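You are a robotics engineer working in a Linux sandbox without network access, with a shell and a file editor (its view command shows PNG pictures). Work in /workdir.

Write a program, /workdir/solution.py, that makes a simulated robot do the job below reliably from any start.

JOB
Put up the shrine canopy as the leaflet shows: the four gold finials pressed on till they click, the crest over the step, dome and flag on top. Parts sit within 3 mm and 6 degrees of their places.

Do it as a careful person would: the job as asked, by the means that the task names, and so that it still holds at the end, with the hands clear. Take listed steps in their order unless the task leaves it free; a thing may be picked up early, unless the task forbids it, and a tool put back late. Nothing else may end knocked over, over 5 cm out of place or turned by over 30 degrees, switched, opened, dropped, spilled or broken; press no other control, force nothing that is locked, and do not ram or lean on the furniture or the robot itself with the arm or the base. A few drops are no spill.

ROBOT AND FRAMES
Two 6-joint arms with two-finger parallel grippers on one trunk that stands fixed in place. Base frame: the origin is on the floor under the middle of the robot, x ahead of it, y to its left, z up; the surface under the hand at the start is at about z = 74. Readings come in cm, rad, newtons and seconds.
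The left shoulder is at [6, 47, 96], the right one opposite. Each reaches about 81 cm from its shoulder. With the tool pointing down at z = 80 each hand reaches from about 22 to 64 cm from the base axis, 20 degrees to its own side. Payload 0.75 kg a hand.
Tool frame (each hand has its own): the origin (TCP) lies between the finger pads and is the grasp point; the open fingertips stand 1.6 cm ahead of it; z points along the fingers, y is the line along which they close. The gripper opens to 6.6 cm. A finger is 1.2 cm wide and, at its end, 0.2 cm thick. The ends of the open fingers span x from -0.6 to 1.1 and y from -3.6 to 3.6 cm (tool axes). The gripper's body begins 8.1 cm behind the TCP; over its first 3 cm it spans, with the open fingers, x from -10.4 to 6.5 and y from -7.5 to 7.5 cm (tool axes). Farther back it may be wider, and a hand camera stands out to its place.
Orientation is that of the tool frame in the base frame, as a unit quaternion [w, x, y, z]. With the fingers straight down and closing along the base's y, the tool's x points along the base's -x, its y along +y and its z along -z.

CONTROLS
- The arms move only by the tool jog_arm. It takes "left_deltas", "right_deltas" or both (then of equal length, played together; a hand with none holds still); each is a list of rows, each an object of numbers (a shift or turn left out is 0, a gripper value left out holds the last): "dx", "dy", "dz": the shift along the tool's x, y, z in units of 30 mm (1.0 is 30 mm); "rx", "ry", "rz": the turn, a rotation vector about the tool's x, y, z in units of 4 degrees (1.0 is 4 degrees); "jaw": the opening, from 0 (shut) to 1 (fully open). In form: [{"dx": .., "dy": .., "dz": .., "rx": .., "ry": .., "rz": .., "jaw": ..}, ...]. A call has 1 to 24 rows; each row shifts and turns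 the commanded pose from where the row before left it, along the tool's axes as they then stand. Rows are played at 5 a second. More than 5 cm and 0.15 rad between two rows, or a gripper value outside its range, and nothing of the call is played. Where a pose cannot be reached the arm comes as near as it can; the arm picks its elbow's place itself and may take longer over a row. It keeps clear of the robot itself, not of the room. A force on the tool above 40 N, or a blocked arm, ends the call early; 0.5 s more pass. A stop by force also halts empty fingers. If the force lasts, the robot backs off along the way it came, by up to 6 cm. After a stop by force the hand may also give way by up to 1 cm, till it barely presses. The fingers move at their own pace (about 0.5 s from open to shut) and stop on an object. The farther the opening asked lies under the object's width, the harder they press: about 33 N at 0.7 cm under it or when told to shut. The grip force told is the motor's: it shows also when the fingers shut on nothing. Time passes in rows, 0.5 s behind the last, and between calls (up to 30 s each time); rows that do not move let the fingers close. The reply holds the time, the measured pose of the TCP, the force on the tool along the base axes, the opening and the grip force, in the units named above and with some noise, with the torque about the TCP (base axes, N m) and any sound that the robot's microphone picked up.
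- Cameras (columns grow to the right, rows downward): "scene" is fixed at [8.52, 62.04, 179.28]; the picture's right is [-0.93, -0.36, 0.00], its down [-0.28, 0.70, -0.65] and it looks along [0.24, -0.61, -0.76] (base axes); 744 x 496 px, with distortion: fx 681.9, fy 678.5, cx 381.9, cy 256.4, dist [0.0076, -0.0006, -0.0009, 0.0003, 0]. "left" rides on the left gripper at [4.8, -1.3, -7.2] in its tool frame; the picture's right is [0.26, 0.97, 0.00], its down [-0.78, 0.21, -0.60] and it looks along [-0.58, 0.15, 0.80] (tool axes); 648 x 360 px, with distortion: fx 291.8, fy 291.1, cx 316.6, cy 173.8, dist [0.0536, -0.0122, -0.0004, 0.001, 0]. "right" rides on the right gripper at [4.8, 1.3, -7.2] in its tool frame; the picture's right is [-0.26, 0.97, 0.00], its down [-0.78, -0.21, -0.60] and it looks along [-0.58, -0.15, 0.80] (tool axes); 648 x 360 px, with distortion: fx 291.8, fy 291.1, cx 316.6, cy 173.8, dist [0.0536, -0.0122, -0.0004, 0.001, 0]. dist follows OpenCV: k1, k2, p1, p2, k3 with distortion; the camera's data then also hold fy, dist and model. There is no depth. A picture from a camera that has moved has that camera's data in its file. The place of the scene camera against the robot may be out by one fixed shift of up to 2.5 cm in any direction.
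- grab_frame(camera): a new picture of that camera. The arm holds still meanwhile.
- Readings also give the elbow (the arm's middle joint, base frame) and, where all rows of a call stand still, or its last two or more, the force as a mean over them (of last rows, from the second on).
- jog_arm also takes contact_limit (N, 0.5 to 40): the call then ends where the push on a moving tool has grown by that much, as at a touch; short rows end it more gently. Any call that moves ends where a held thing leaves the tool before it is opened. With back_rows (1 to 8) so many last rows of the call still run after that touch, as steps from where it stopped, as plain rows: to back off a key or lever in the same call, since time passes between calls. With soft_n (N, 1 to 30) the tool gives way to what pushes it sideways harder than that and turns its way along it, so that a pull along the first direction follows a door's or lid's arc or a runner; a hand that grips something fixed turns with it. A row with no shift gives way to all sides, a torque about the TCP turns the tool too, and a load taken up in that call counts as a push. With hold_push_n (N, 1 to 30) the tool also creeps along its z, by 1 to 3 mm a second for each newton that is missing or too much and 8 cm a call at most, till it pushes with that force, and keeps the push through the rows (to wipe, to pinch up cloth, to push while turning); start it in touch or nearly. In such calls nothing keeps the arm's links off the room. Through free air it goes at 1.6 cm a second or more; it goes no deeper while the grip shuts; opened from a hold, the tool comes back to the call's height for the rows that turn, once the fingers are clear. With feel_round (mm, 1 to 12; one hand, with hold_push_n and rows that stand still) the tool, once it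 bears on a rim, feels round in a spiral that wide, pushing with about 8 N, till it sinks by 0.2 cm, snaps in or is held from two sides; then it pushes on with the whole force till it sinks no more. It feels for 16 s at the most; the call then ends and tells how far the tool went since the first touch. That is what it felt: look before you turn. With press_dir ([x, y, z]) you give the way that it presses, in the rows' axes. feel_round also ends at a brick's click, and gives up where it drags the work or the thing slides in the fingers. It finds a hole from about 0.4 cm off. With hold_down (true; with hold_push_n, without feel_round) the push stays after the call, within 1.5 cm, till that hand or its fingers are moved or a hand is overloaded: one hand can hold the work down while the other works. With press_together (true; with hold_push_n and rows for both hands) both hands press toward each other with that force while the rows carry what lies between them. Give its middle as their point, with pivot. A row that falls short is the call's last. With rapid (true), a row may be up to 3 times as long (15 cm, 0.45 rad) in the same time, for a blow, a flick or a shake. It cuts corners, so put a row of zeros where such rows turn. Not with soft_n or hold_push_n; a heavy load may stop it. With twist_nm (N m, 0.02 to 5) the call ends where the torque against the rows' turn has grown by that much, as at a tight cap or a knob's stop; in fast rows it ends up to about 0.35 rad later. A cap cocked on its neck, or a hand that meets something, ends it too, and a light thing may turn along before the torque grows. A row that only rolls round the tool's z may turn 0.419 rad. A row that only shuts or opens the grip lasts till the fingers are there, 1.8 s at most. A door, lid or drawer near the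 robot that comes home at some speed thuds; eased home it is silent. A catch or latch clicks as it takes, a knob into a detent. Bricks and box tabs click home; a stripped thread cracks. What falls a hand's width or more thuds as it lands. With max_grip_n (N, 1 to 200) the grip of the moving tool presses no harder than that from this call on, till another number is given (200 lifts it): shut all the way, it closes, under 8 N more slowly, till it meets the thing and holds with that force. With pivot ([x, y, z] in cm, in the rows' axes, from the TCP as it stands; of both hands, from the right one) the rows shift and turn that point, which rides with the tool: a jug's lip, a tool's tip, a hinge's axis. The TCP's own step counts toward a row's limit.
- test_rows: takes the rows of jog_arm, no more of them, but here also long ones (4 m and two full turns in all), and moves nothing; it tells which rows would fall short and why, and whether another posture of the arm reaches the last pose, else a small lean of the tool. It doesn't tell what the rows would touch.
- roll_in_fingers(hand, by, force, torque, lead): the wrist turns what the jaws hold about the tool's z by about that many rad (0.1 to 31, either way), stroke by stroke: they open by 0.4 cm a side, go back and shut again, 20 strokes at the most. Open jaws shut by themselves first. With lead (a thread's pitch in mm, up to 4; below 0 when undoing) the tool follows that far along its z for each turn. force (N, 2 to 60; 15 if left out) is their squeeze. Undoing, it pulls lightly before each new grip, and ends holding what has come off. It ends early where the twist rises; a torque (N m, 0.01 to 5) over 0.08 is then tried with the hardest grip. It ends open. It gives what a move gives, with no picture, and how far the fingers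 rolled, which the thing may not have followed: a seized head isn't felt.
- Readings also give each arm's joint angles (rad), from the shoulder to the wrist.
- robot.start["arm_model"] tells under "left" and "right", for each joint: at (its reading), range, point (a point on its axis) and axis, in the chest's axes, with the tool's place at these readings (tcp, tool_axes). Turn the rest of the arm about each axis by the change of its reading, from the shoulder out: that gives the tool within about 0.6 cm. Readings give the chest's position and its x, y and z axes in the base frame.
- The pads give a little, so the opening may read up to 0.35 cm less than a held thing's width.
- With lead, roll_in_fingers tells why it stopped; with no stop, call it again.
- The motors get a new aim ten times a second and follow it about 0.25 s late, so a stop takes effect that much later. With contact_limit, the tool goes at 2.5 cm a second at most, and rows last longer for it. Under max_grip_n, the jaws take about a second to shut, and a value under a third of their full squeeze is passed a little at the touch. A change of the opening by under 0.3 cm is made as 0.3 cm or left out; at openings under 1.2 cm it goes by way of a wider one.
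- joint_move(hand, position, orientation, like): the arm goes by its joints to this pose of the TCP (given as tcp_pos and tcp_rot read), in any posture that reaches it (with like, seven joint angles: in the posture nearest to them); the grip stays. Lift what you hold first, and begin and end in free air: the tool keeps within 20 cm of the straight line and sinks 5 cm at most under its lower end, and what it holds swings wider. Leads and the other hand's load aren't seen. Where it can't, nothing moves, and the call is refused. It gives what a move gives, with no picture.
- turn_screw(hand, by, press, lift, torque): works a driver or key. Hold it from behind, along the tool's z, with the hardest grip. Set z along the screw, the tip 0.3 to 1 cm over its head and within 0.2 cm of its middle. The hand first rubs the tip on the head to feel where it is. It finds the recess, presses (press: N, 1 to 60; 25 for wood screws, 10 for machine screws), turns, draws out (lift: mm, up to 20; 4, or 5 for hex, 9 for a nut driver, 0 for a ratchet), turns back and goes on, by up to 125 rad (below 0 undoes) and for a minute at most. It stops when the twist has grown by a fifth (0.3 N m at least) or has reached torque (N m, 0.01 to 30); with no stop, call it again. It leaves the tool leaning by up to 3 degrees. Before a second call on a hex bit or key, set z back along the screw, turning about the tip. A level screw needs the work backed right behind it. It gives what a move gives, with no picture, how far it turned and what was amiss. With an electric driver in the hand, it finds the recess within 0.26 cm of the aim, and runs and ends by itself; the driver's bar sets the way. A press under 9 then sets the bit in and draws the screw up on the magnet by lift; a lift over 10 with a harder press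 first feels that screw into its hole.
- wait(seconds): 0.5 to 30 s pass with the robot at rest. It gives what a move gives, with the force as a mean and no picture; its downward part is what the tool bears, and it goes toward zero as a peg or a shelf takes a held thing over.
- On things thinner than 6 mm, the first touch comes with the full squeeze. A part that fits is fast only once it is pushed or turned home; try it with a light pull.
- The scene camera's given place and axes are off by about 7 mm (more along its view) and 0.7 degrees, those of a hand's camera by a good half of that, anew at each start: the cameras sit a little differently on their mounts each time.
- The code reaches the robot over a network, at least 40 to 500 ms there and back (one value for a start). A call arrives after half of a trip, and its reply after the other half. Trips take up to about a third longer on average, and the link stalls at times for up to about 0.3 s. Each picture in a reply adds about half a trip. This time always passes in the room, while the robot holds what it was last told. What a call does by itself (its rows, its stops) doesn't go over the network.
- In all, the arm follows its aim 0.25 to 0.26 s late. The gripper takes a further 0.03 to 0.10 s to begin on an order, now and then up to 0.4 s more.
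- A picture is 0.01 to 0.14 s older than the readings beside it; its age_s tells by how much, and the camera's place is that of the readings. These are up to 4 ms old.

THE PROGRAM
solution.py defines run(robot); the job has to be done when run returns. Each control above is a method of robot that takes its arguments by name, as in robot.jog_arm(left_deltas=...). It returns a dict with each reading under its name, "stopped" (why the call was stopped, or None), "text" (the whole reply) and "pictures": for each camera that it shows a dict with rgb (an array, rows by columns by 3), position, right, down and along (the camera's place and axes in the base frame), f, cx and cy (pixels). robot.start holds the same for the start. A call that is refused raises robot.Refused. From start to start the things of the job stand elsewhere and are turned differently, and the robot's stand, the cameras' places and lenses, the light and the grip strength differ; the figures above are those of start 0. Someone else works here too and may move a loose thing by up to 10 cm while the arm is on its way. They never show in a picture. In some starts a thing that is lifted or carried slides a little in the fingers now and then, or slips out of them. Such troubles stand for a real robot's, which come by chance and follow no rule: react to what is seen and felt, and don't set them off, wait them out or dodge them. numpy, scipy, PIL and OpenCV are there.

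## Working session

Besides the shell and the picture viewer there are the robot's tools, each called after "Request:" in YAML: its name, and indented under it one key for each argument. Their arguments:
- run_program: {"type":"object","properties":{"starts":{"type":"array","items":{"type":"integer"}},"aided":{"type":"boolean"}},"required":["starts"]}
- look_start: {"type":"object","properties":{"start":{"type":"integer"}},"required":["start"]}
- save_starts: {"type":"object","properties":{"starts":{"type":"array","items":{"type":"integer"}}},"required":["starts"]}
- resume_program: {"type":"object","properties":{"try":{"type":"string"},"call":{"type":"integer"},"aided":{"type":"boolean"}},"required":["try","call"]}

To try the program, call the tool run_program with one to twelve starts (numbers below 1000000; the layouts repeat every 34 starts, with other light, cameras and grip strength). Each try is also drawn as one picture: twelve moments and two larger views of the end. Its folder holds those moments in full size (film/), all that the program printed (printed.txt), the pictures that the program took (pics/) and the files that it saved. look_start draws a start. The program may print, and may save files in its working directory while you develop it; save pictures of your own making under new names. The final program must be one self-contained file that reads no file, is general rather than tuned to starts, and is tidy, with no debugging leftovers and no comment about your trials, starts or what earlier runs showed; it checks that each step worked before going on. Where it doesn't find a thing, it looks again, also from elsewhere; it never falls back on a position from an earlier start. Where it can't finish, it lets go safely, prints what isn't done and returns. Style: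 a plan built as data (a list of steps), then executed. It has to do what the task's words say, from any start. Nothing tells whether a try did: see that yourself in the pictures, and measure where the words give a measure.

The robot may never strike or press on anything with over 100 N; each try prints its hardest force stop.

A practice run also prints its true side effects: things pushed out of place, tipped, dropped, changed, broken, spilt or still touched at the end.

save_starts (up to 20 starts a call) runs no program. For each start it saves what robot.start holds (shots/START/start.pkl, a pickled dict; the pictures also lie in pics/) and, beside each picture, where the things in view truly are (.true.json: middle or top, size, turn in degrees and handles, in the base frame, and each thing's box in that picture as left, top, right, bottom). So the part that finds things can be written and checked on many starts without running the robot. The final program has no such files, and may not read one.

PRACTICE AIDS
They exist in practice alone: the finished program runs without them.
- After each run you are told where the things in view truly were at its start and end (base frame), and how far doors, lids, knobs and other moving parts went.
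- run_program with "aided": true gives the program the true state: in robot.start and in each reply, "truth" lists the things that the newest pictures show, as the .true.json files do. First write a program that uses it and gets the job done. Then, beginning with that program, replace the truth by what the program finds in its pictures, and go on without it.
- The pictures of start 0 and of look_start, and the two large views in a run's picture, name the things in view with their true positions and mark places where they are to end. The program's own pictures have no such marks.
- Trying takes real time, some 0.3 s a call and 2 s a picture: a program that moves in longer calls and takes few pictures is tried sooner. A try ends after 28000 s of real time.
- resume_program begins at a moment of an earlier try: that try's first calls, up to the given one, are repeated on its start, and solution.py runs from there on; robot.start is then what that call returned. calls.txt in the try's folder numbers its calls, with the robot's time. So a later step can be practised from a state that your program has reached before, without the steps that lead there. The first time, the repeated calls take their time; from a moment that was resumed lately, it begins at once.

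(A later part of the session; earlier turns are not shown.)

Request:
run_program:
  starts: [273,274,275,276,277,278,279,280,281,282,283,284]

```text
start 273: the program ran to its end; ended at 1336 s after 970 calls; force stops 0; side effects: none; picture: runs/058_start273/film.png
truly, at the start (base frame, cm): canopy plinth middle [55.8, -10.7, 75.4], turned -65.0 degrees; pillar middle [55.9, 31.0, 82.4], turned -89.0 degrees; pillar middle [56.0, 25.4, 82.4], turned -89.0 degrees; pillar middle [56.1, 19.8, 82.4], turned -89.0 degrees; pillar middle [56.2, 14.2, 82.4], turned -89.0 degrees; back screen middle [63.1, 22.7, 80.7], turned -89.0 degrees; side railing middle [48.5, 28.5, 77.2], turned -89.0 degrees; side railing middle [48.6, 16.5, 77.2], turned -89.0 degrees; canopy roof middle [58.9, -38.8, 77.7], turned -84.0 degrees; dome middle [43.7, -32.3, 77.9], turned -84.0 degrees; saffron flag middle [33.1, -31.3, 74.5], turned -99.0 degrees; crest middle [45.2, -46.8, 77.6], turned -84.0 degrees; gold finial middle [41.4, 30.8, 77.7], turned -89.0 degrees; gold finial middle [41.5, 25.2, 77.7], turned -89.0 degrees; gold finial middle [41.6, 19.6, 77.7], turned -89.0 degrees; gold finial middle [41.7, 14.0, 77.7], turned -89.0 degrees
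truly, at the end (base frame, cm): canopy plinth middle [41.4, -1.1, 75.4], turned -92.0 degrees; pillar middle [48.5, 6.0, 83.2], turned -120.0 degrees; pillar middle [36.2, -8.3, 83.2], turned -120.0 degrees; pillar middle [36.7, 6.4, 83.2], turned -108.0 degrees; pillar middle [48.0, -8.7, 83.2], turned -133.0 degrees; back screen middle [48.2, -1.4, 81.5], turned -92.0 degrees; side railing middle [42.1, -8.5, 78.0], turned -2.0 degrees; side railing middle [42.5, 6.2, 78.0], turned 178.0 degrees; canopy roof middle [42.4, -1.2, 90.7], turned -92.0 degrees; dome middle [42.4, -1.2, 94.3], turned -71.0 degrees; saffron flag middle [42.4, -2.6, 99.4], turned -90.0 degrees; crest middle [35.5, -1.1, 91.6], turned -92.0 degrees; gold finial middle [48.0, -8.7, 91.7], turned 43.0 degrees; gold finial middle [36.7, 6.4, 91.7], turned -90.0 degrees; gold finial middle [48.5, 6.0, 91.7], turned -121.0 degrees; gold finial middle [36.2, -8.4, 91.7], turned -47.0 degrees
The shrine canopy is up.

start 274: the program ran to its end; ended at 1597 s after 1008 calls; force stops 0; side effects: none; picture: runs/058_start274/film.png
truly, at the start (base frame, cm): canopy plinth middle [50.5, -2.7, 75.4], turned -93.0 degrees; pillar middle [56.8, 34.5, 82.4], turned -92.0 degrees; pillar middle [56.5, 28.9, 82.4], turned -92.0 degrees; pillar middle [56.3, 23.3, 82.4], turned -92.0 degrees; pillar middle [56.1, 17.7, 82.4], turned -92.0 degrees; back screen middle [63.4, 25.8, 80.7], turned -92.0 degrees; side railing middle [49.2, 32.4, 77.2], turned -92.0 degrees; side railing middle [48.7, 20.5, 77.2], turned -92.0 degrees; canopy roof middle [58.5, -33.1, 77.7], turned -98.0 degrees; dome middle [31.9, -24.7, 76.5], turned -171.0 degrees; saffron flag middle [34.3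, -11.2, 74.4], turned -55.0 degrees; crest middle [43.2, -37.6, 77.6], turned -98.0 degrees; gold finial middle [42.3, 35.1, 77.7], turned -92.0 degrees; gold finial middle [42.1, 29.6, 77.7], turned -92.0 degrees; gold finial middle [41.8, 24.0, 77.7], turned -92.0 degrees; gold finial middle [41.6, 18.4, 77.7], turned -92.0 degrees
truly, at the end (base frame, cm): canopy plinth middle [41.4, 0.4, 75.4], turned -91.0 degrees; pillar middle [48.3, 7.7, 83.2], turned -119.0 degrees; pillar middle [36.3, -6.9, 83.2], turned -135.0 degrees; pillar middle [36.5, 7.9, 83.2], turned -120.0 degrees; pillar middle [48.1, -7.1, 83.2], turned -148.0 degrees; back screen middle [48.2, 0.4, 81.5], turned -91.0 degrees; side railing middle [42.1, -7.0, 78.0], turned -1.0 degrees; side railing middle [42.4, 7.8, 78.0], turned 179.0 degrees; canopy roof middle [42.3, 0.4, 90.7], turned -91.0 degrees; dome middle [42.4, 0.3, 94.3], turned -15.0 degrees; saffron flag middle [42.4, -1.1, 99.4], turned -89.0 degrees; crest middle [35.5, 0.5, 91.6], turned -90.0 degrees; gold finial middle [48.1, -7.1, 91.7], turned 45.0 degrees; gold finial middle [36.3, -6.9, 91.7], turned 135.0 degrees; gold finial middle [36.5, 7.9, 91.7], turned -105.0 degrees; gold finial middle [48.3, 7.7, 91.7], turned -105.0 degrees
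The shrine canopy is up.

start 275: the program ran to its end; ended at 1520 s after 1080 calls; force stops 0; side effects: none; picture: runs/058_start275/film.png
truly, at the start (base frame, cm): canopy plinth middle [56.3, -21.6, 75.4], turned -80.0 degrees; pillar middle [55.8, 17.8, 82.4], turned -87.0 degrees; pillar middle [56.0, 12.3, 82.4], turned -87.0 degrees; pillar middle [56.3, 6.7, 82.4], turned -87.0 degrees; pillar middle [56.6, 1.1, 82.4], turned -87.0 degrees; back screen middle [63.2, 9.8, 80.7], turned -87.0 degrees; side railing middle [48.4, 15.1, 77.2], turned -87.0 degrees; side railing middle [49.0, 3.1, 77.2], turned -87.0 degrees; canopy roof middle [57.5, -49.1, 77.7], turned -90.0 degrees; dome middle [35.0, -44.7, 77.1], turned -135.0 degrees; saffron flag middle [39.7, -12.7, 74.4], turned 99.0 degrees; crest middle [43.1, -55.7, 77.6], turned -90.0 degrees; gold finial middle [41.3, 17.1, 77.7], turned -87.0 degrees; gold finial middle [41.6, 11.5, 77.7], turned -87.0 degrees; gold finial middle [41.9, 5.9, 77.7], turned -87.0 degrees; gold finial middle [42.1, 0.3, 77.7], turned -87.0 degrees
truly, at the end (base frame, cm): canopy plinth middle [40.6, -15.0, 75.4], turned -91.0 degrees; pillar middle [35.4, -22.2, 83.2], turned 61.0 degrees; pillar middle [47.6, -7.7, 83.2], turned -137.0 degrees; pillar middle [35.8, -7.5, 83.2], turned -108.0 degrees; pillar middle [47.3, -22.5, 83.2], turned 163.0 degrees; back screen middle [47.4, -15.1, 81.5], turned -91.0 degrees; side railing middle [41.4, -22.4, 78.0], turned 179.0 degrees; side railing middle [41.7, -7.6, 78.0], turned 179.0 degrees; canopy roof middle [41.5, -15.0, 90.7], turned -91.0 degrees; dome middle [41.5, -14.9, 94.3], turned -90.0 degrees; saffron flag middle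 [41.5, -16.3, 99.4], turned -90.0 degrees; crest middle [34.8, -14.8, 91.6], turned -91.0 degrees; gold finial middle [47.6, -7.7, 91.7], turned 13.0 degrees; gold finial middle [35.4, -22.2, 91.7], turned 43.0 degrees; gold finial middle [47.3, -22.5, 91.7], turned -77.0 degrees; gold finial middle [35.8, -7.5, 91.7], turned -75.0 degrees
The shrine canopy is up.

start 276: the program ran to its end; ended at 623 s after 305 calls; force stops 0; side effects: none; picture: runs/058_start276/film.png
truly, at the start (base frame, cm): canopy plinth middle [55.7, -0.9, 75.4], turned -102.0 degrees; pillar middle [54.2, 36.3, 82.4], turned -77.0 degrees; pillar middle [55.4, 30.8, 82.4], turned -77.0 degrees; pillar middle [56.6, 25.4, 82.4], turned -77.0 degrees; pillar middle [57.8, 19.9, 82.4], turned -77.0 degrees; back screen middle [62.8, 29.6, 80.7], turned -77.0 degrees; side railing middle [47.4, 32.3, 77.2], turned -77.0 degrees; side railing middle [50.0, 20.6, 77.2], turned -77.0 degrees; canopy roof middle [55.9, -33.6, 77.7], turned -95.0 degrees; dome middle [38.8, -7.0, 77.1], turned -20.0 degrees; saffron flag middle [71.5, -16.0, 74.4], turned 82.0 degrees; crest middle [41.0, -39.0, 77.6], turned -95.0 degrees; gold finial middle [40.0, 33.2, 77.7], turned -77.0 degrees; gold finial middle [41.2, 27.7, 77.7], turned -77.0 degrees; gold finial middle [42.5, 22.2, 77.7], turned -77.0 degrees; gold finial middle [43.7, 16.8, 77.7], turned -77.0 degrees
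truly, at the end (base frame, cm): canopy plinth middle [62.0, 4.0, 75.4], turned -99.0 degrees; pillar middle [54.2, 36.3, 82.4], turned -77.0 degrees; pillar middle [55.4, 30.8, 82.4], turned -77.0 degrees; pillar middle [56.6, 25.4, 82.4], turned -77.0 degrees; pillar middle [57.8, 19.9, 82.4], turned -77.0 degrees; back screen middle [62.8, 29.6, 80.7], turned -77.0 degrees; side railing middle [47.4, 32.3, 77.2], turned -77.0 degrees; side railing middle [50.0, 20.6, 77.2], turned -77.0 degrees; canopy roof middle [55.9, -33.6, 77.7], turned -95.0 degrees; dome middle [42.2, -24.4, 77.9], turned -41.0 degrees; saffron flag middle [71.5, -16.0, 74.4], turned 82.0 degrees; crest middle [41.0, -39.0, 77.6], turned -95.0 degrees; gold finial middle [43.7, 16.8, 77.7], turned -77.0 degrees; roof board middle [51.0, -33.1, 75.0], turned -95.0 degrees
draw the plinth within reach: the plinth is not where it was
draw the plinth within reach: the plinth cannot be drawn
draw the plinth within reach: the plinth cannot be drawn
draw the plinth within reach: the plinth cannot be drawn
draw the plinth within reach: the plinth cannot be drawn
draw the plinth within reach: the plinth cannot be drawn
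draw the plinth within reach: the plinth cannot be drawn
draw the plinth within reach: the plinth cannot be drawn
Not done: draw the plinth within reach, get the flag out of the way, get the dome out of the way, bring the screen within reach, back screen, put the tray back, right railing, left railing, back right pillar, back left pillar, front right pillar, front left pillar, see that the screen is still upright, roof, back right finial, press the back right finial home, front right finial, press the front right finial home, back left finial, press the back left finial home, front left finial, press the front left finial home, crest, see that the finials are still down, dome, flag, point the flag, look the shrine over, stand back

start 277: the program ran to its end; ended at 1462 s after 986 calls; force stops 0; side effects: none; picture: runs/058_start277/film.png
truly, at the start (base frame, cm): canopy plinth middle [46.1, -14.8, 75.4], turned -76.0 degrees; pillar middle [47.5, 23.7, 82.4], turned -88.0 degrees; pillar middle [47.7, 18.1, 82.4], turned -88.0 degrees; pillar middle [47.9, 12.5, 82.4], turned -88.0 degrees; pillar middle [48.1, 6.9, 82.4], turned -88.0 degrees; back screen middle [54.8, 15.6, 80.7], turned -88.0 degrees; side railing middle [40.1, 21.1, 77.2], turned -88.0 degrees; side railing middle [40.5, 9.1, 77.2], turned -88.0 degrees; canopy roof middle [49.2, -43.6, 77.7], turned -84.0 degrees; dome middle [28.8, -15.7, 77.1], turned 20.0 degrees; saffron flag middle [28.2, -49.0, 74.4], turned 50.0 degrees; crest middle [35.5, -51.8, 77.6], turned -84.0 degrees; gold finial middle [33.0, 23.2, 77.7], turned -88.0 degrees; gold finial middle [33.2, 17.6, 77.7], turned -88.0 degrees; gold finial middle [33.4, 12.0, 77.7], turned -88.0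 degrees; gold finial middle [33.6, 6.4, 77.7], turned -88.0 degrees
truly, at the end (base frame, cm): canopy plinth middle [32.3, -9.2, 75.4], turned -91.0 degrees; pillar middle [39.3, -1.9, 83.2], turned -121.0 degrees; pillar middle [27.5, -1.7, 83.2], turned -121.0 degrees; pillar middle [27.1, -16.5, 83.2], turned 148.0 degrees; pillar middle [38.9, -16.7, 83.2], turned 147.0 degrees; back screen middle [39.1, -9.4, 81.5], turned -92.0 degrees; side railing middle [33.4, -1.8, 78.0], turned -1.0 degrees; side railing middle [33.0, -16.6, 78.0], turned 179.0 degrees; canopy roof middle [33.2, -9.1, 90.7], turned -91.0 degrees; dome middle [33.3, -9.2, 94.3], turned 33.0 degrees; saffron flag middle [33.2, -10.6, 99.5], turned -90.0 degrees; crest middle [26.4, -8.9, 91.6], turned -91.0 degrees; gold finial middle [38.9, -16.7, 91.7], turned 59.0 degrees; gold finial middle [27.1, -16.5, 91.7], turned -106.0 degrees; gold finial middle [39.3, -2.0, 91.7], turned -76.0 degrees; gold finial middle [27.5, -1.7, 91.7], turned -91.0 degrees
The shrine canopy is up.

start 278: the program ran to its end; ended at 1520 s after 1130 calls; force stops 0; side effects: none; picture: runs/058_start278/film.png
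truly, at the start (base frame, cm): canopy plinth middle [51.2, 2.8, 75.4], turned -90.0 degrees; pillar middle [51.4, 38.6, 82.4], turned -92.0 degrees; pillar middle [51.2, 33.0, 82.4], turned -92.0 degrees; pillar middle [51.0, 27.4, 82.4], turned -92.0 degrees; pillar middle [50.8, 21.8, 82.4], turned -92.0 degrees; back screen middle [58.1, 30.0, 80.7], turned -92.0 degrees; side railing middle [43.8, 36.5, 77.2], turned -92.0 degrees; side railing middle [43.4, 24.5, 77.2], turned -92.0 degrees; canopy roof middle [53.1, -26.5, 77.7], turned -90.0 degrees; dome middle [41.2, -6.3, 76.5], turned -100.0 degrees; saffron flag middle [32.3, 12.2, 74.4], turned 55.0 degrees; crest middle [38.7, -33.2, 77.6], turned -90.0 degrees; gold finial middle [36.9, 39.2, 77.7], turned -92.0 degrees; gold finial middle [36.7, 33.6, 77.7], turned -92.0 degrees; gold finial middle [36.5, 28.0, 77.7], turned -92.0 degrees; gold finial middle [36.3, 22.4, 77.7], turned -92.0 degrees
truly, at the end (base frame, cm): canopy plinth middle [36.0, 0.1, 75.4], turned -89.0 degrees; pillar middle [31.2, -7.4, 83.2], turned -148.0 degrees; pillar middle [30.9, 7.5, 83.2], turned -134.0 degrees; pillar middle [43.0, -7.1, 83.2], turned -146.0 degrees; pillar middle [42.7, 7.6, 83.2], turned -120.0 degrees; back screen middle [42.8, 0.3, 81.5], turned -89.0 degrees; side railing middle [37.1, -7.3, 78.0], turned 2.0 degrees; side railing middle [36.8, 7.5, 78.0], turned -179.0 degrees; canopy roof middle [36.9, 0.2, 90.7], turned -89.0 degrees; dome middle [36.9, 0.2, 94.3], turned -128.0 degrees; saffron flag middle [37.0, -1.1, 99.4], turned -89.0 degrees; crest middle [30.1, 0.0, 91.6], turned -88.0 degrees; gold finial middle [43.0, -7.1, 91.7], turned 106.0 degrees; gold finial middle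 [30.9, 7.5, 91.7], turned -134.0 degrees; gold finial middle [42.7, 7.6, 91.7], turned -118.0 degrees; gold finial middle [31.2, -7.4, 91.7], turned -73.0 degrees
The shrine canopy is up.

start 279: the program ran to its end; ended at 1588 s after 1122 calls; force stops 0; side effects: none; picture: runs/058_start279/film.png
truly, at the start (base frame, cm): canopy plinth middle [54.5, -20.3, 75.4], turned -91.0 degrees; pillar middle [56.6, 12.8, 82.4], turned -89.0 degrees; pillar middle [56.7, 7.2, 82.4], turned -89.0 degrees; pillar middle [56.8, 1.6, 82.4], turned -89.0 degrees; pillar middle [56.9, -4.0, 82.4], turned -89.0 degrees; back screen middle [63.8, 4.6, 80.7], turned -89.0 degrees; side railing middle [49.2, 10.3, 77.2], turned -89.0 degrees; side railing middle [49.4, -1.7, 77.2], turned -89.0 degrees; canopy roof middle [57.7, -53.0, 77.7], turned -85.0 degrees; dome middle [39.8, -24.3, 77.1], turned 150.0 degrees; saffron flag middle [36.8, -61.8, 74.4], turned -40.0 degrees; crest middle [43.8, -60.9, 77.6], turned -85.0 degrees; gold finial middle [42.1, 12.6, 77.7], turned -89.0 degrees; gold finial middle [42.2, 7.0, 77.7], turned -89.0 degrees; gold finial middle [42.3, 1.4, 77.7], turned -89.0 degrees; gold finial middle [42.4, -4.2, 77.7], turned -89.0 degrees
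truly, at the end (base frame, cm): canopy plinth middle [40.8, -20.0, 75.4], turned -91.0 degrees; pillar middle [36.0, -12.6, 83.2], turned -123.0 degrees; pillar middle [35.8, -27.4, 83.2], turned -75.0 degrees; pillar middle [47.7, -12.7, 83.2], turned -23.0 degrees; pillar middle [47.5, -27.5, 83.2], turned -61.0 degrees; back screen middle [47.6, -20.0, 81.5], turned -91.0 degrees; side railing middle [41.8, -12.6, 78.0], turned 179.0 degrees; side railing middle [41.7, -27.4, 78.0], turned 179.0 degrees; canopy roof middle [41.7, -20.0, 90.7], turned -91.0 degrees; dome middle [41.7, -20.0, 94.3], turned 144.0 degrees; saffron flag middle [41.6, -21.4, 99.4], turned -89.0 degrees; crest middle [34.9, -19.9, 91.6], turned -91.0 degrees; gold finial middle [36.0, -12.6, 91.7], turned 151.0 degrees; gold finial middle [47.7, -12.7, 91.7], turned -105.0 degrees; gold finial middle [35.8, -27.4, 91.7], turned -120.0 degrees; gold finial middle [47.5, -27.5, 91.7], turned -106.0 degrees
The shrine canopy is up.

start 280: the program ran to its end; ended at 1585 s after 1086 calls; force stops 1, the hardest at 40 N; side effects: none; picture: runs/058_start280/film.png
truly, at the start (base frame, cm): canopy plinth middle [55.9, -8.6, 75.4], turned -88.0 degrees; pillar middle [56.6, 26.7, 82.4], turned -96.0 degrees; pillar middle [56.1, 21.1, 82.4], turned -96.0 degrees; pillar middle [55.5, 15.5, 82.4], turned -96.0 degrees; pillar middle [54.9, 10.0, 82.4], turned -96.0 degrees; back screen middle [62.7, 17.6, 80.7], turned -96.0 degrees; side railing middle [48.9, 25.1, 77.2], turned -96.0 degrees; side railing middle [47.7, 13.1, 77.2], turned -96.0 degrees; canopy roof middle [55.8, -38.0, 77.7], turned -93.0 degrees; dome middle [35.7, -7.8, 77.1], turned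 -102.0 degrees; saffron flag middle [39.6, -19.6, 74.4], turned 109.0 degrees; crest middle [41.0, -43.9, 77.6], turned -93.0 degrees; gold finial middle [42.2, 28.1, 77.7], turned -96.0 degrees; gold finial middle [41.6, 22.6, 77.7], turned -96.0 degrees; gold finial middle [41.1, 17.0, 77.7], turned -96.0 degrees; gold finial middle [40.5, 11.4, 77.7], turned -96.0 degrees
truly, at the end (base frame, cm): canopy plinth middle [39.7, -4.7, 75.4], turned -91.0 degrees; pillar middle [46.7, 2.6, 83.2], turned -106.0 degrees; pillar middle [34.6, -12.0, 83.2], turned -136.0 degrees; pillar middle [34.9, 2.8, 83.2], turned -123.0 degrees; pillar middle [46.4, -12.2, 83.2], turned -151.0 degrees; back screen middle [46.6, -4.8, 81.5], turned -91.0 degrees; side railing middle [40.5, -12.1, 78.0], turned 179.0 degrees; side railing middle [40.8, 2.7, 78.0], turned 179.0 degrees; canopy roof middle [40.6, -4.7, 90.7], turned -91.0 degrees; dome middle [40.7, -4.7, 94.3], turned -117.0 degrees; saffron flag middle [40.7, -6.2, 99.4], turned -90.0 degrees; crest middle [33.9, -4.6, 91.6], turned -91.0 degrees; gold finial middle [46.4, -12.2, 91.7], turned 29.0 degrees; gold finial middle [34.6, -12.0, 91.7], turned 134.0 degrees; gold finial middle [46.7, 2.6, 91.7], turned -106.0 degrees; gold finial middle [34.9, 2.8, 91.7], turned 59.0 degrees
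back screen: stopped (right hand): the force on the tool passed its limit at 40 N (the readings are from after the stop); the commanded pose is now the measured one
The shrine canopy is up.

start 281: the program ran to its end; ended at 1540 s after 1033 calls; force stops 0; side effects: none; picture: runs/058_start281/film.png
truly, at the start (base frame, cm): canopy plinth middle [48.9, -11.8, 75.4], turned -99.0 degrees; pillar middle [52.2, 28.6, 82.4], turned -87.0 degrees; pillar middle [52.4, 23.0, 82.4], turned -87.0 degrees; pillar middle [52.7, 17.4, 82.4], turned -87.0 degrees; pillar middle [53.0, 11.8, 82.4], turned -87.0 degrees; back screen middle [59.6, 20.6, 80.7], turned -87.0 degrees; side railing middle [44.8, 25.8, 77.2], turned -87.0 degrees; side railing middle [45.4, 13.8, 77.2], turned -87.0 degrees; canopy roof middle [53.9, -39.1, 77.7], turned -97.0 degrees; dome middle [32.1, -17.4, 77.1], turned -125.0 degrees; saffron flag middle [34.6, -4.1, 74.4], turned 10.0 degrees; crest middle [38.6, -43.8, 77.6], turned -97.0 degrees; gold finial middle [37.7, 27.8, 77.7], turned -87.0 degrees; gold finial middle [38.0, 22.2, 77.7], turned -87.0 degrees; gold finial middle [38.3, 16.6, 77.7], turned -87.0 degrees; gold finial middle [38.5, 11.1, 77.7], turned -87.0 degrees
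truly, at the end (base frame, cm): canopy plinth middle [37.1, -4.1, 75.4], turned -92.0 degrees; pillar middle [44.1, 3.1, 83.2], turned -121.0 degrees; pillar middle [31.9, -11.4, 83.2], turned -135.0 degrees; pillar middle [32.3, 3.4, 83.2], turned -123.0 degrees; pillar middle [43.7, -11.7, 83.2], turned -167.0 degrees; back screen middle [43.9, -4.3, 81.5], turned -92.0 degrees; side railing middle [37.8, -11.5, 78.0], turned 178.0 degrees; side railing middle [38.2, 3.3, 78.0], turned 178.0 degrees; canopy roof middle [38.0, -4.2, 90.7], turned -92.0 degrees; dome middle [38.0, -4.1, 94.3], turned -138.0 degrees; saffron flag middle [38.0, -5.4, 99.4], turned -90.0 degrees; crest middle [31.2, -4.0, 91.6], turned -92.0 degrees; gold finial middle [43.7, -11.7, 91.7], turned 58.0 degrees; gold finial middle [32.3, 3.4, 91.7], turned -107.0 degrees; gold finial middle [44.1, 3.1, 91.7], turned -61.0 degrees; gold finial middle [31.9, -11.4, 91.7], turned -46.0 degrees
The shrine canopy is up.

start 282: the program ran to its end; ended at 1481 s after 1065 calls; force stops 0; side effects: none; picture: runs/058_start282/film.png
truly, at the start (base frame, cm): canopy plinth middle [57.5, 1.5, 75.4], turned -102.0 degrees; pillar middle [61.1, 40.4, 82.4], turned -87.0 degrees; pillar middle [61.4, 34.8, 82.4], turned -87.0 degrees; pillar middle [61.7, 29.2, 82.4], turned -87.0 degrees; pillar middle [61.9, 23.6, 82.4], turned -87.0 degrees; back screen middle [68.5, 32.3, 80.7], turned -87.0 degrees; side railing middle [53.8, 37.6, 77.2], turned -87.0 degrees; side railing middle [54.3, 25.6, 77.2], turned -87.0 degrees; canopy roof middle [62.0, -26.5, 77.7], turned -90.0 degrees; dome middle [43.1, -49.2, 77.1], turned -109.0 degrees; saffron flag middle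 [42.6, 0.5, 74.4], turned -22.0 degrees; crest middle [47.5, -33.1, 77.6], turned -90.0 degrees; gold finial middle [46.7, 39.7, 77.7], turned -87.0 degrees; gold finial middle [46.9, 34.1, 77.7], turned -87.0 degrees; gold finial middle [47.2, 28.5, 77.7], turned -87.0 degrees; gold finial middle [47.4, 22.9, 77.7], turned -87.0 degrees
truly, at the end (base frame, cm): canopy plinth middle [45.8, 0.1, 75.4], turned -88.0 degrees; pillar middle [52.3, 7.7, 83.2], turned -128.0 degrees; pillar middle [41.0, -7.6, 83.2], turned -132.0 degrees; pillar middle [40.5, 7.2, 83.2], turned -117.0 degrees; pillar middle [52.8, -7.1, 83.2], turned -162.0 degrees; back screen middle [52.6, 0.3, 81.5], turned -88.0 degrees; side railing middle [47.0, -7.3, 78.0], turned -178.0 degrees; side railing middle [46.5, 7.5, 78.0], turned -178.0 degrees; canopy roof middle [46.7, 0.1, 90.7], turned -88.0 degrees; dome middle [46.7, 0.1, 94.3], turned 69.0 degrees; saffron flag middle [46.8, -1.2, 99.4], turned -86.0 degrees; crest middle [39.9, -0.2, 91.6], turned -88.0 degrees; gold finial middle [40.5, 7.2, 91.7], turned -118.0 degrees; gold finial middle [52.8, -7.1, 91.7], turned 33.0 degrees; gold finial middle [41.0, -7.6, 91.7], turned 138.0 degrees; gold finial middle [52.3, 7.7, 91.7], turned -117.0 degrees
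The shrine canopy is up.

start 283: the program ran to its end; ended at 1742 s after 998 calls; force stops 0; side effects: none; picture: runs/058_start283/film.png
truly, at the start (base frame, cm): canopy plinth middle [49.7, -5.8, 75.4], turned -68.0 degrees; pillar middle [53.6, 33.3, 82.4], turned -100.0 degrees; pillar middle [52.7, 27.8, 82.4], turned -100.0 degrees; pillar middle [51.8, 22.3, 82.4], turned -100.0 degrees; pillar middle [50.8, 16.7, 82.4], turned -100.0 degrees; back screen middle [59.1, 23.9, 80.7], turned -100.0 degrees; side railing middle [45.8, 32.2, 77.2], turned -100.0 degrees; side railing middle [43.8, 20.4, 77.2], turned -100.0 degrees; canopy roof middle [53.7, -33.1, 77.7], turned -94.0 degrees; dome middle [32.3, -11.1, 77.1], turned 174.0 degrees; saffron flag middle [28.0, -24.7, 74.4], turned 92.0 degrees; crest middle [38.7, -38.7, 77.6], turned -94.0 degrees; gold finial middle [39.3, 35.7, 77.7], turned -100.0 degrees; gold finial middle [38.4, 30.2, 77.7], turned -100.0 degrees; gold finial middle [37.5, 24.7, 77.7], turned -100.0 degrees; gold finial middle [36.5, 19.2, 77.7], turned -100.0 degrees
truly, at the end (base frame, cm): canopy plinth middle [36.7, 0.2, 75.4], turned -90.0 degrees; pillar middle [31.7, -7.2, 83.2], turned -148.0 degrees; pillar middle [31.8, 7.6, 83.2], turned -134.0 degrees; pillar middle [43.5, -7.2, 83.2], turned -149.0 degrees; pillar middle [43.6, 7.6, 83.2], turned -135.0 degrees; back screen middle [43.6, 0.2, 81.5], turned -90.0 degrees; side railing middle [37.5, -7.1, 78.0], turned 0.0 degrees; side railing middle [37.7, 7.6, 78.0], turned 180.0 degrees; canopy roof middle [37.6, 0.2, 90.7], turned -90.0 degrees; dome middle [37.6, 0.1, 94.3], turned 175.0 degrees; saffron flag middle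 [37.5, -1.3, 99.4], turned -91.0 degrees; crest middle [30.8, 0.2, 91.6], turned -90.0 degrees; gold finial middle [43.5, -7.2, 91.7], turned 15.0 degrees; gold finial middle [43.6, 7.6, 91.7], turned -166.0 degrees; gold finial middle [31.8, 7.6, 91.7], turned -135.0 degrees; gold finial middle [31.7, -7.2, 91.7], turned -150.0 degrees
The shrine canopy is up.

start 284: the program ran to its end; ended at 2067 s after 1235 calls; force stops 0; side effects: none; picture: runs/058_start284/film.png
truly, at the start (base frame, cm): canopy plinth middle [57.5, -18.3, 75.4], turned -103.0 degrees; pillar middle [62.2, 17.3, 82.4], turned -99.0 degrees; pillar middle [61.3, 11.8, 82.4], turned -99.0 degrees; pillar middle [60.4, 6.2, 82.4], turned -99.0 degrees; pillar middle [59.5, 0.7, 82.4], turned -99.0 degrees; back screen middle [67.8, 7.9, 80.7], turned -99.0 degrees; side railing middle [54.5, 16.1, 77.2], turned -99.0 degrees; side railing middle [52.5, 4.3, 77.2], turned -99.0 degrees; canopy roof middle [63.3, -47.1, 77.7], turned -88.0 degrees; dome middle [40.4, -25.4, 77.1], turned 162.0 degrees; saffron flag middle [38.6, -52.7, 74.4], turned 32.0 degrees; crest middle [49.0, -54.1, 77.6], turned -88.0 degrees; gold finial middle [47.9, 19.6, 77.7], turned -99.0 degrees; gold finial middle [47.0, 14.1, 77.7], turned -99.0 degrees; gold finial middle [46.1, 8.6, 77.7], turned -99.0 degrees; gold finial middle [45.2, 3.0, 77.7], turned -99.0 degrees
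truly, at the end (base frame, cm): canopy plinth middle [45.8, -13.6, 75.4], turned -90.0 degrees; pillar middle [40.9, -21.1, 83.2], turned 166.0 degrees; pillar middle [40.8, -6.2, 83.2], turned -122.0 degrees; pillar middle [52.6, -6.2, 83.2], turned -135.0 degrees; pillar middle [52.7, -21.0, 83.2], turned -46.0 degrees; back screen middle [52.7, -13.6, 81.5], turned -90.0 degrees; side railing middle [46.7, -6.2, 78.0], turned 180.0 degrees; side railing middle [46.8, -21.0, 78.0], turned 180.0 degrees; canopy roof middle [46.8, -13.7, 90.7], turned -90.0 degrees; dome middle [46.8, -13.7, 94.3], turned 160.0 degrees; saffron flag middle [46.7, -15.2, 99.4], turned -90.0 degrees; crest middle [40.0, -13.8, 91.6], turned -90.0 degrees; gold finial middle [52.6, -6.2, 91.7], turned -14.0 degrees; gold finial middle [40.8, -6.2, 91.7], turned -30.0 degrees; gold finial middle [40.9, -21.1, 91.7], turned 30.0 degrees; gold finial middle [52.7, -21.0, 91.7], turned 1.0 degrees
The shrine canopy is up.
```

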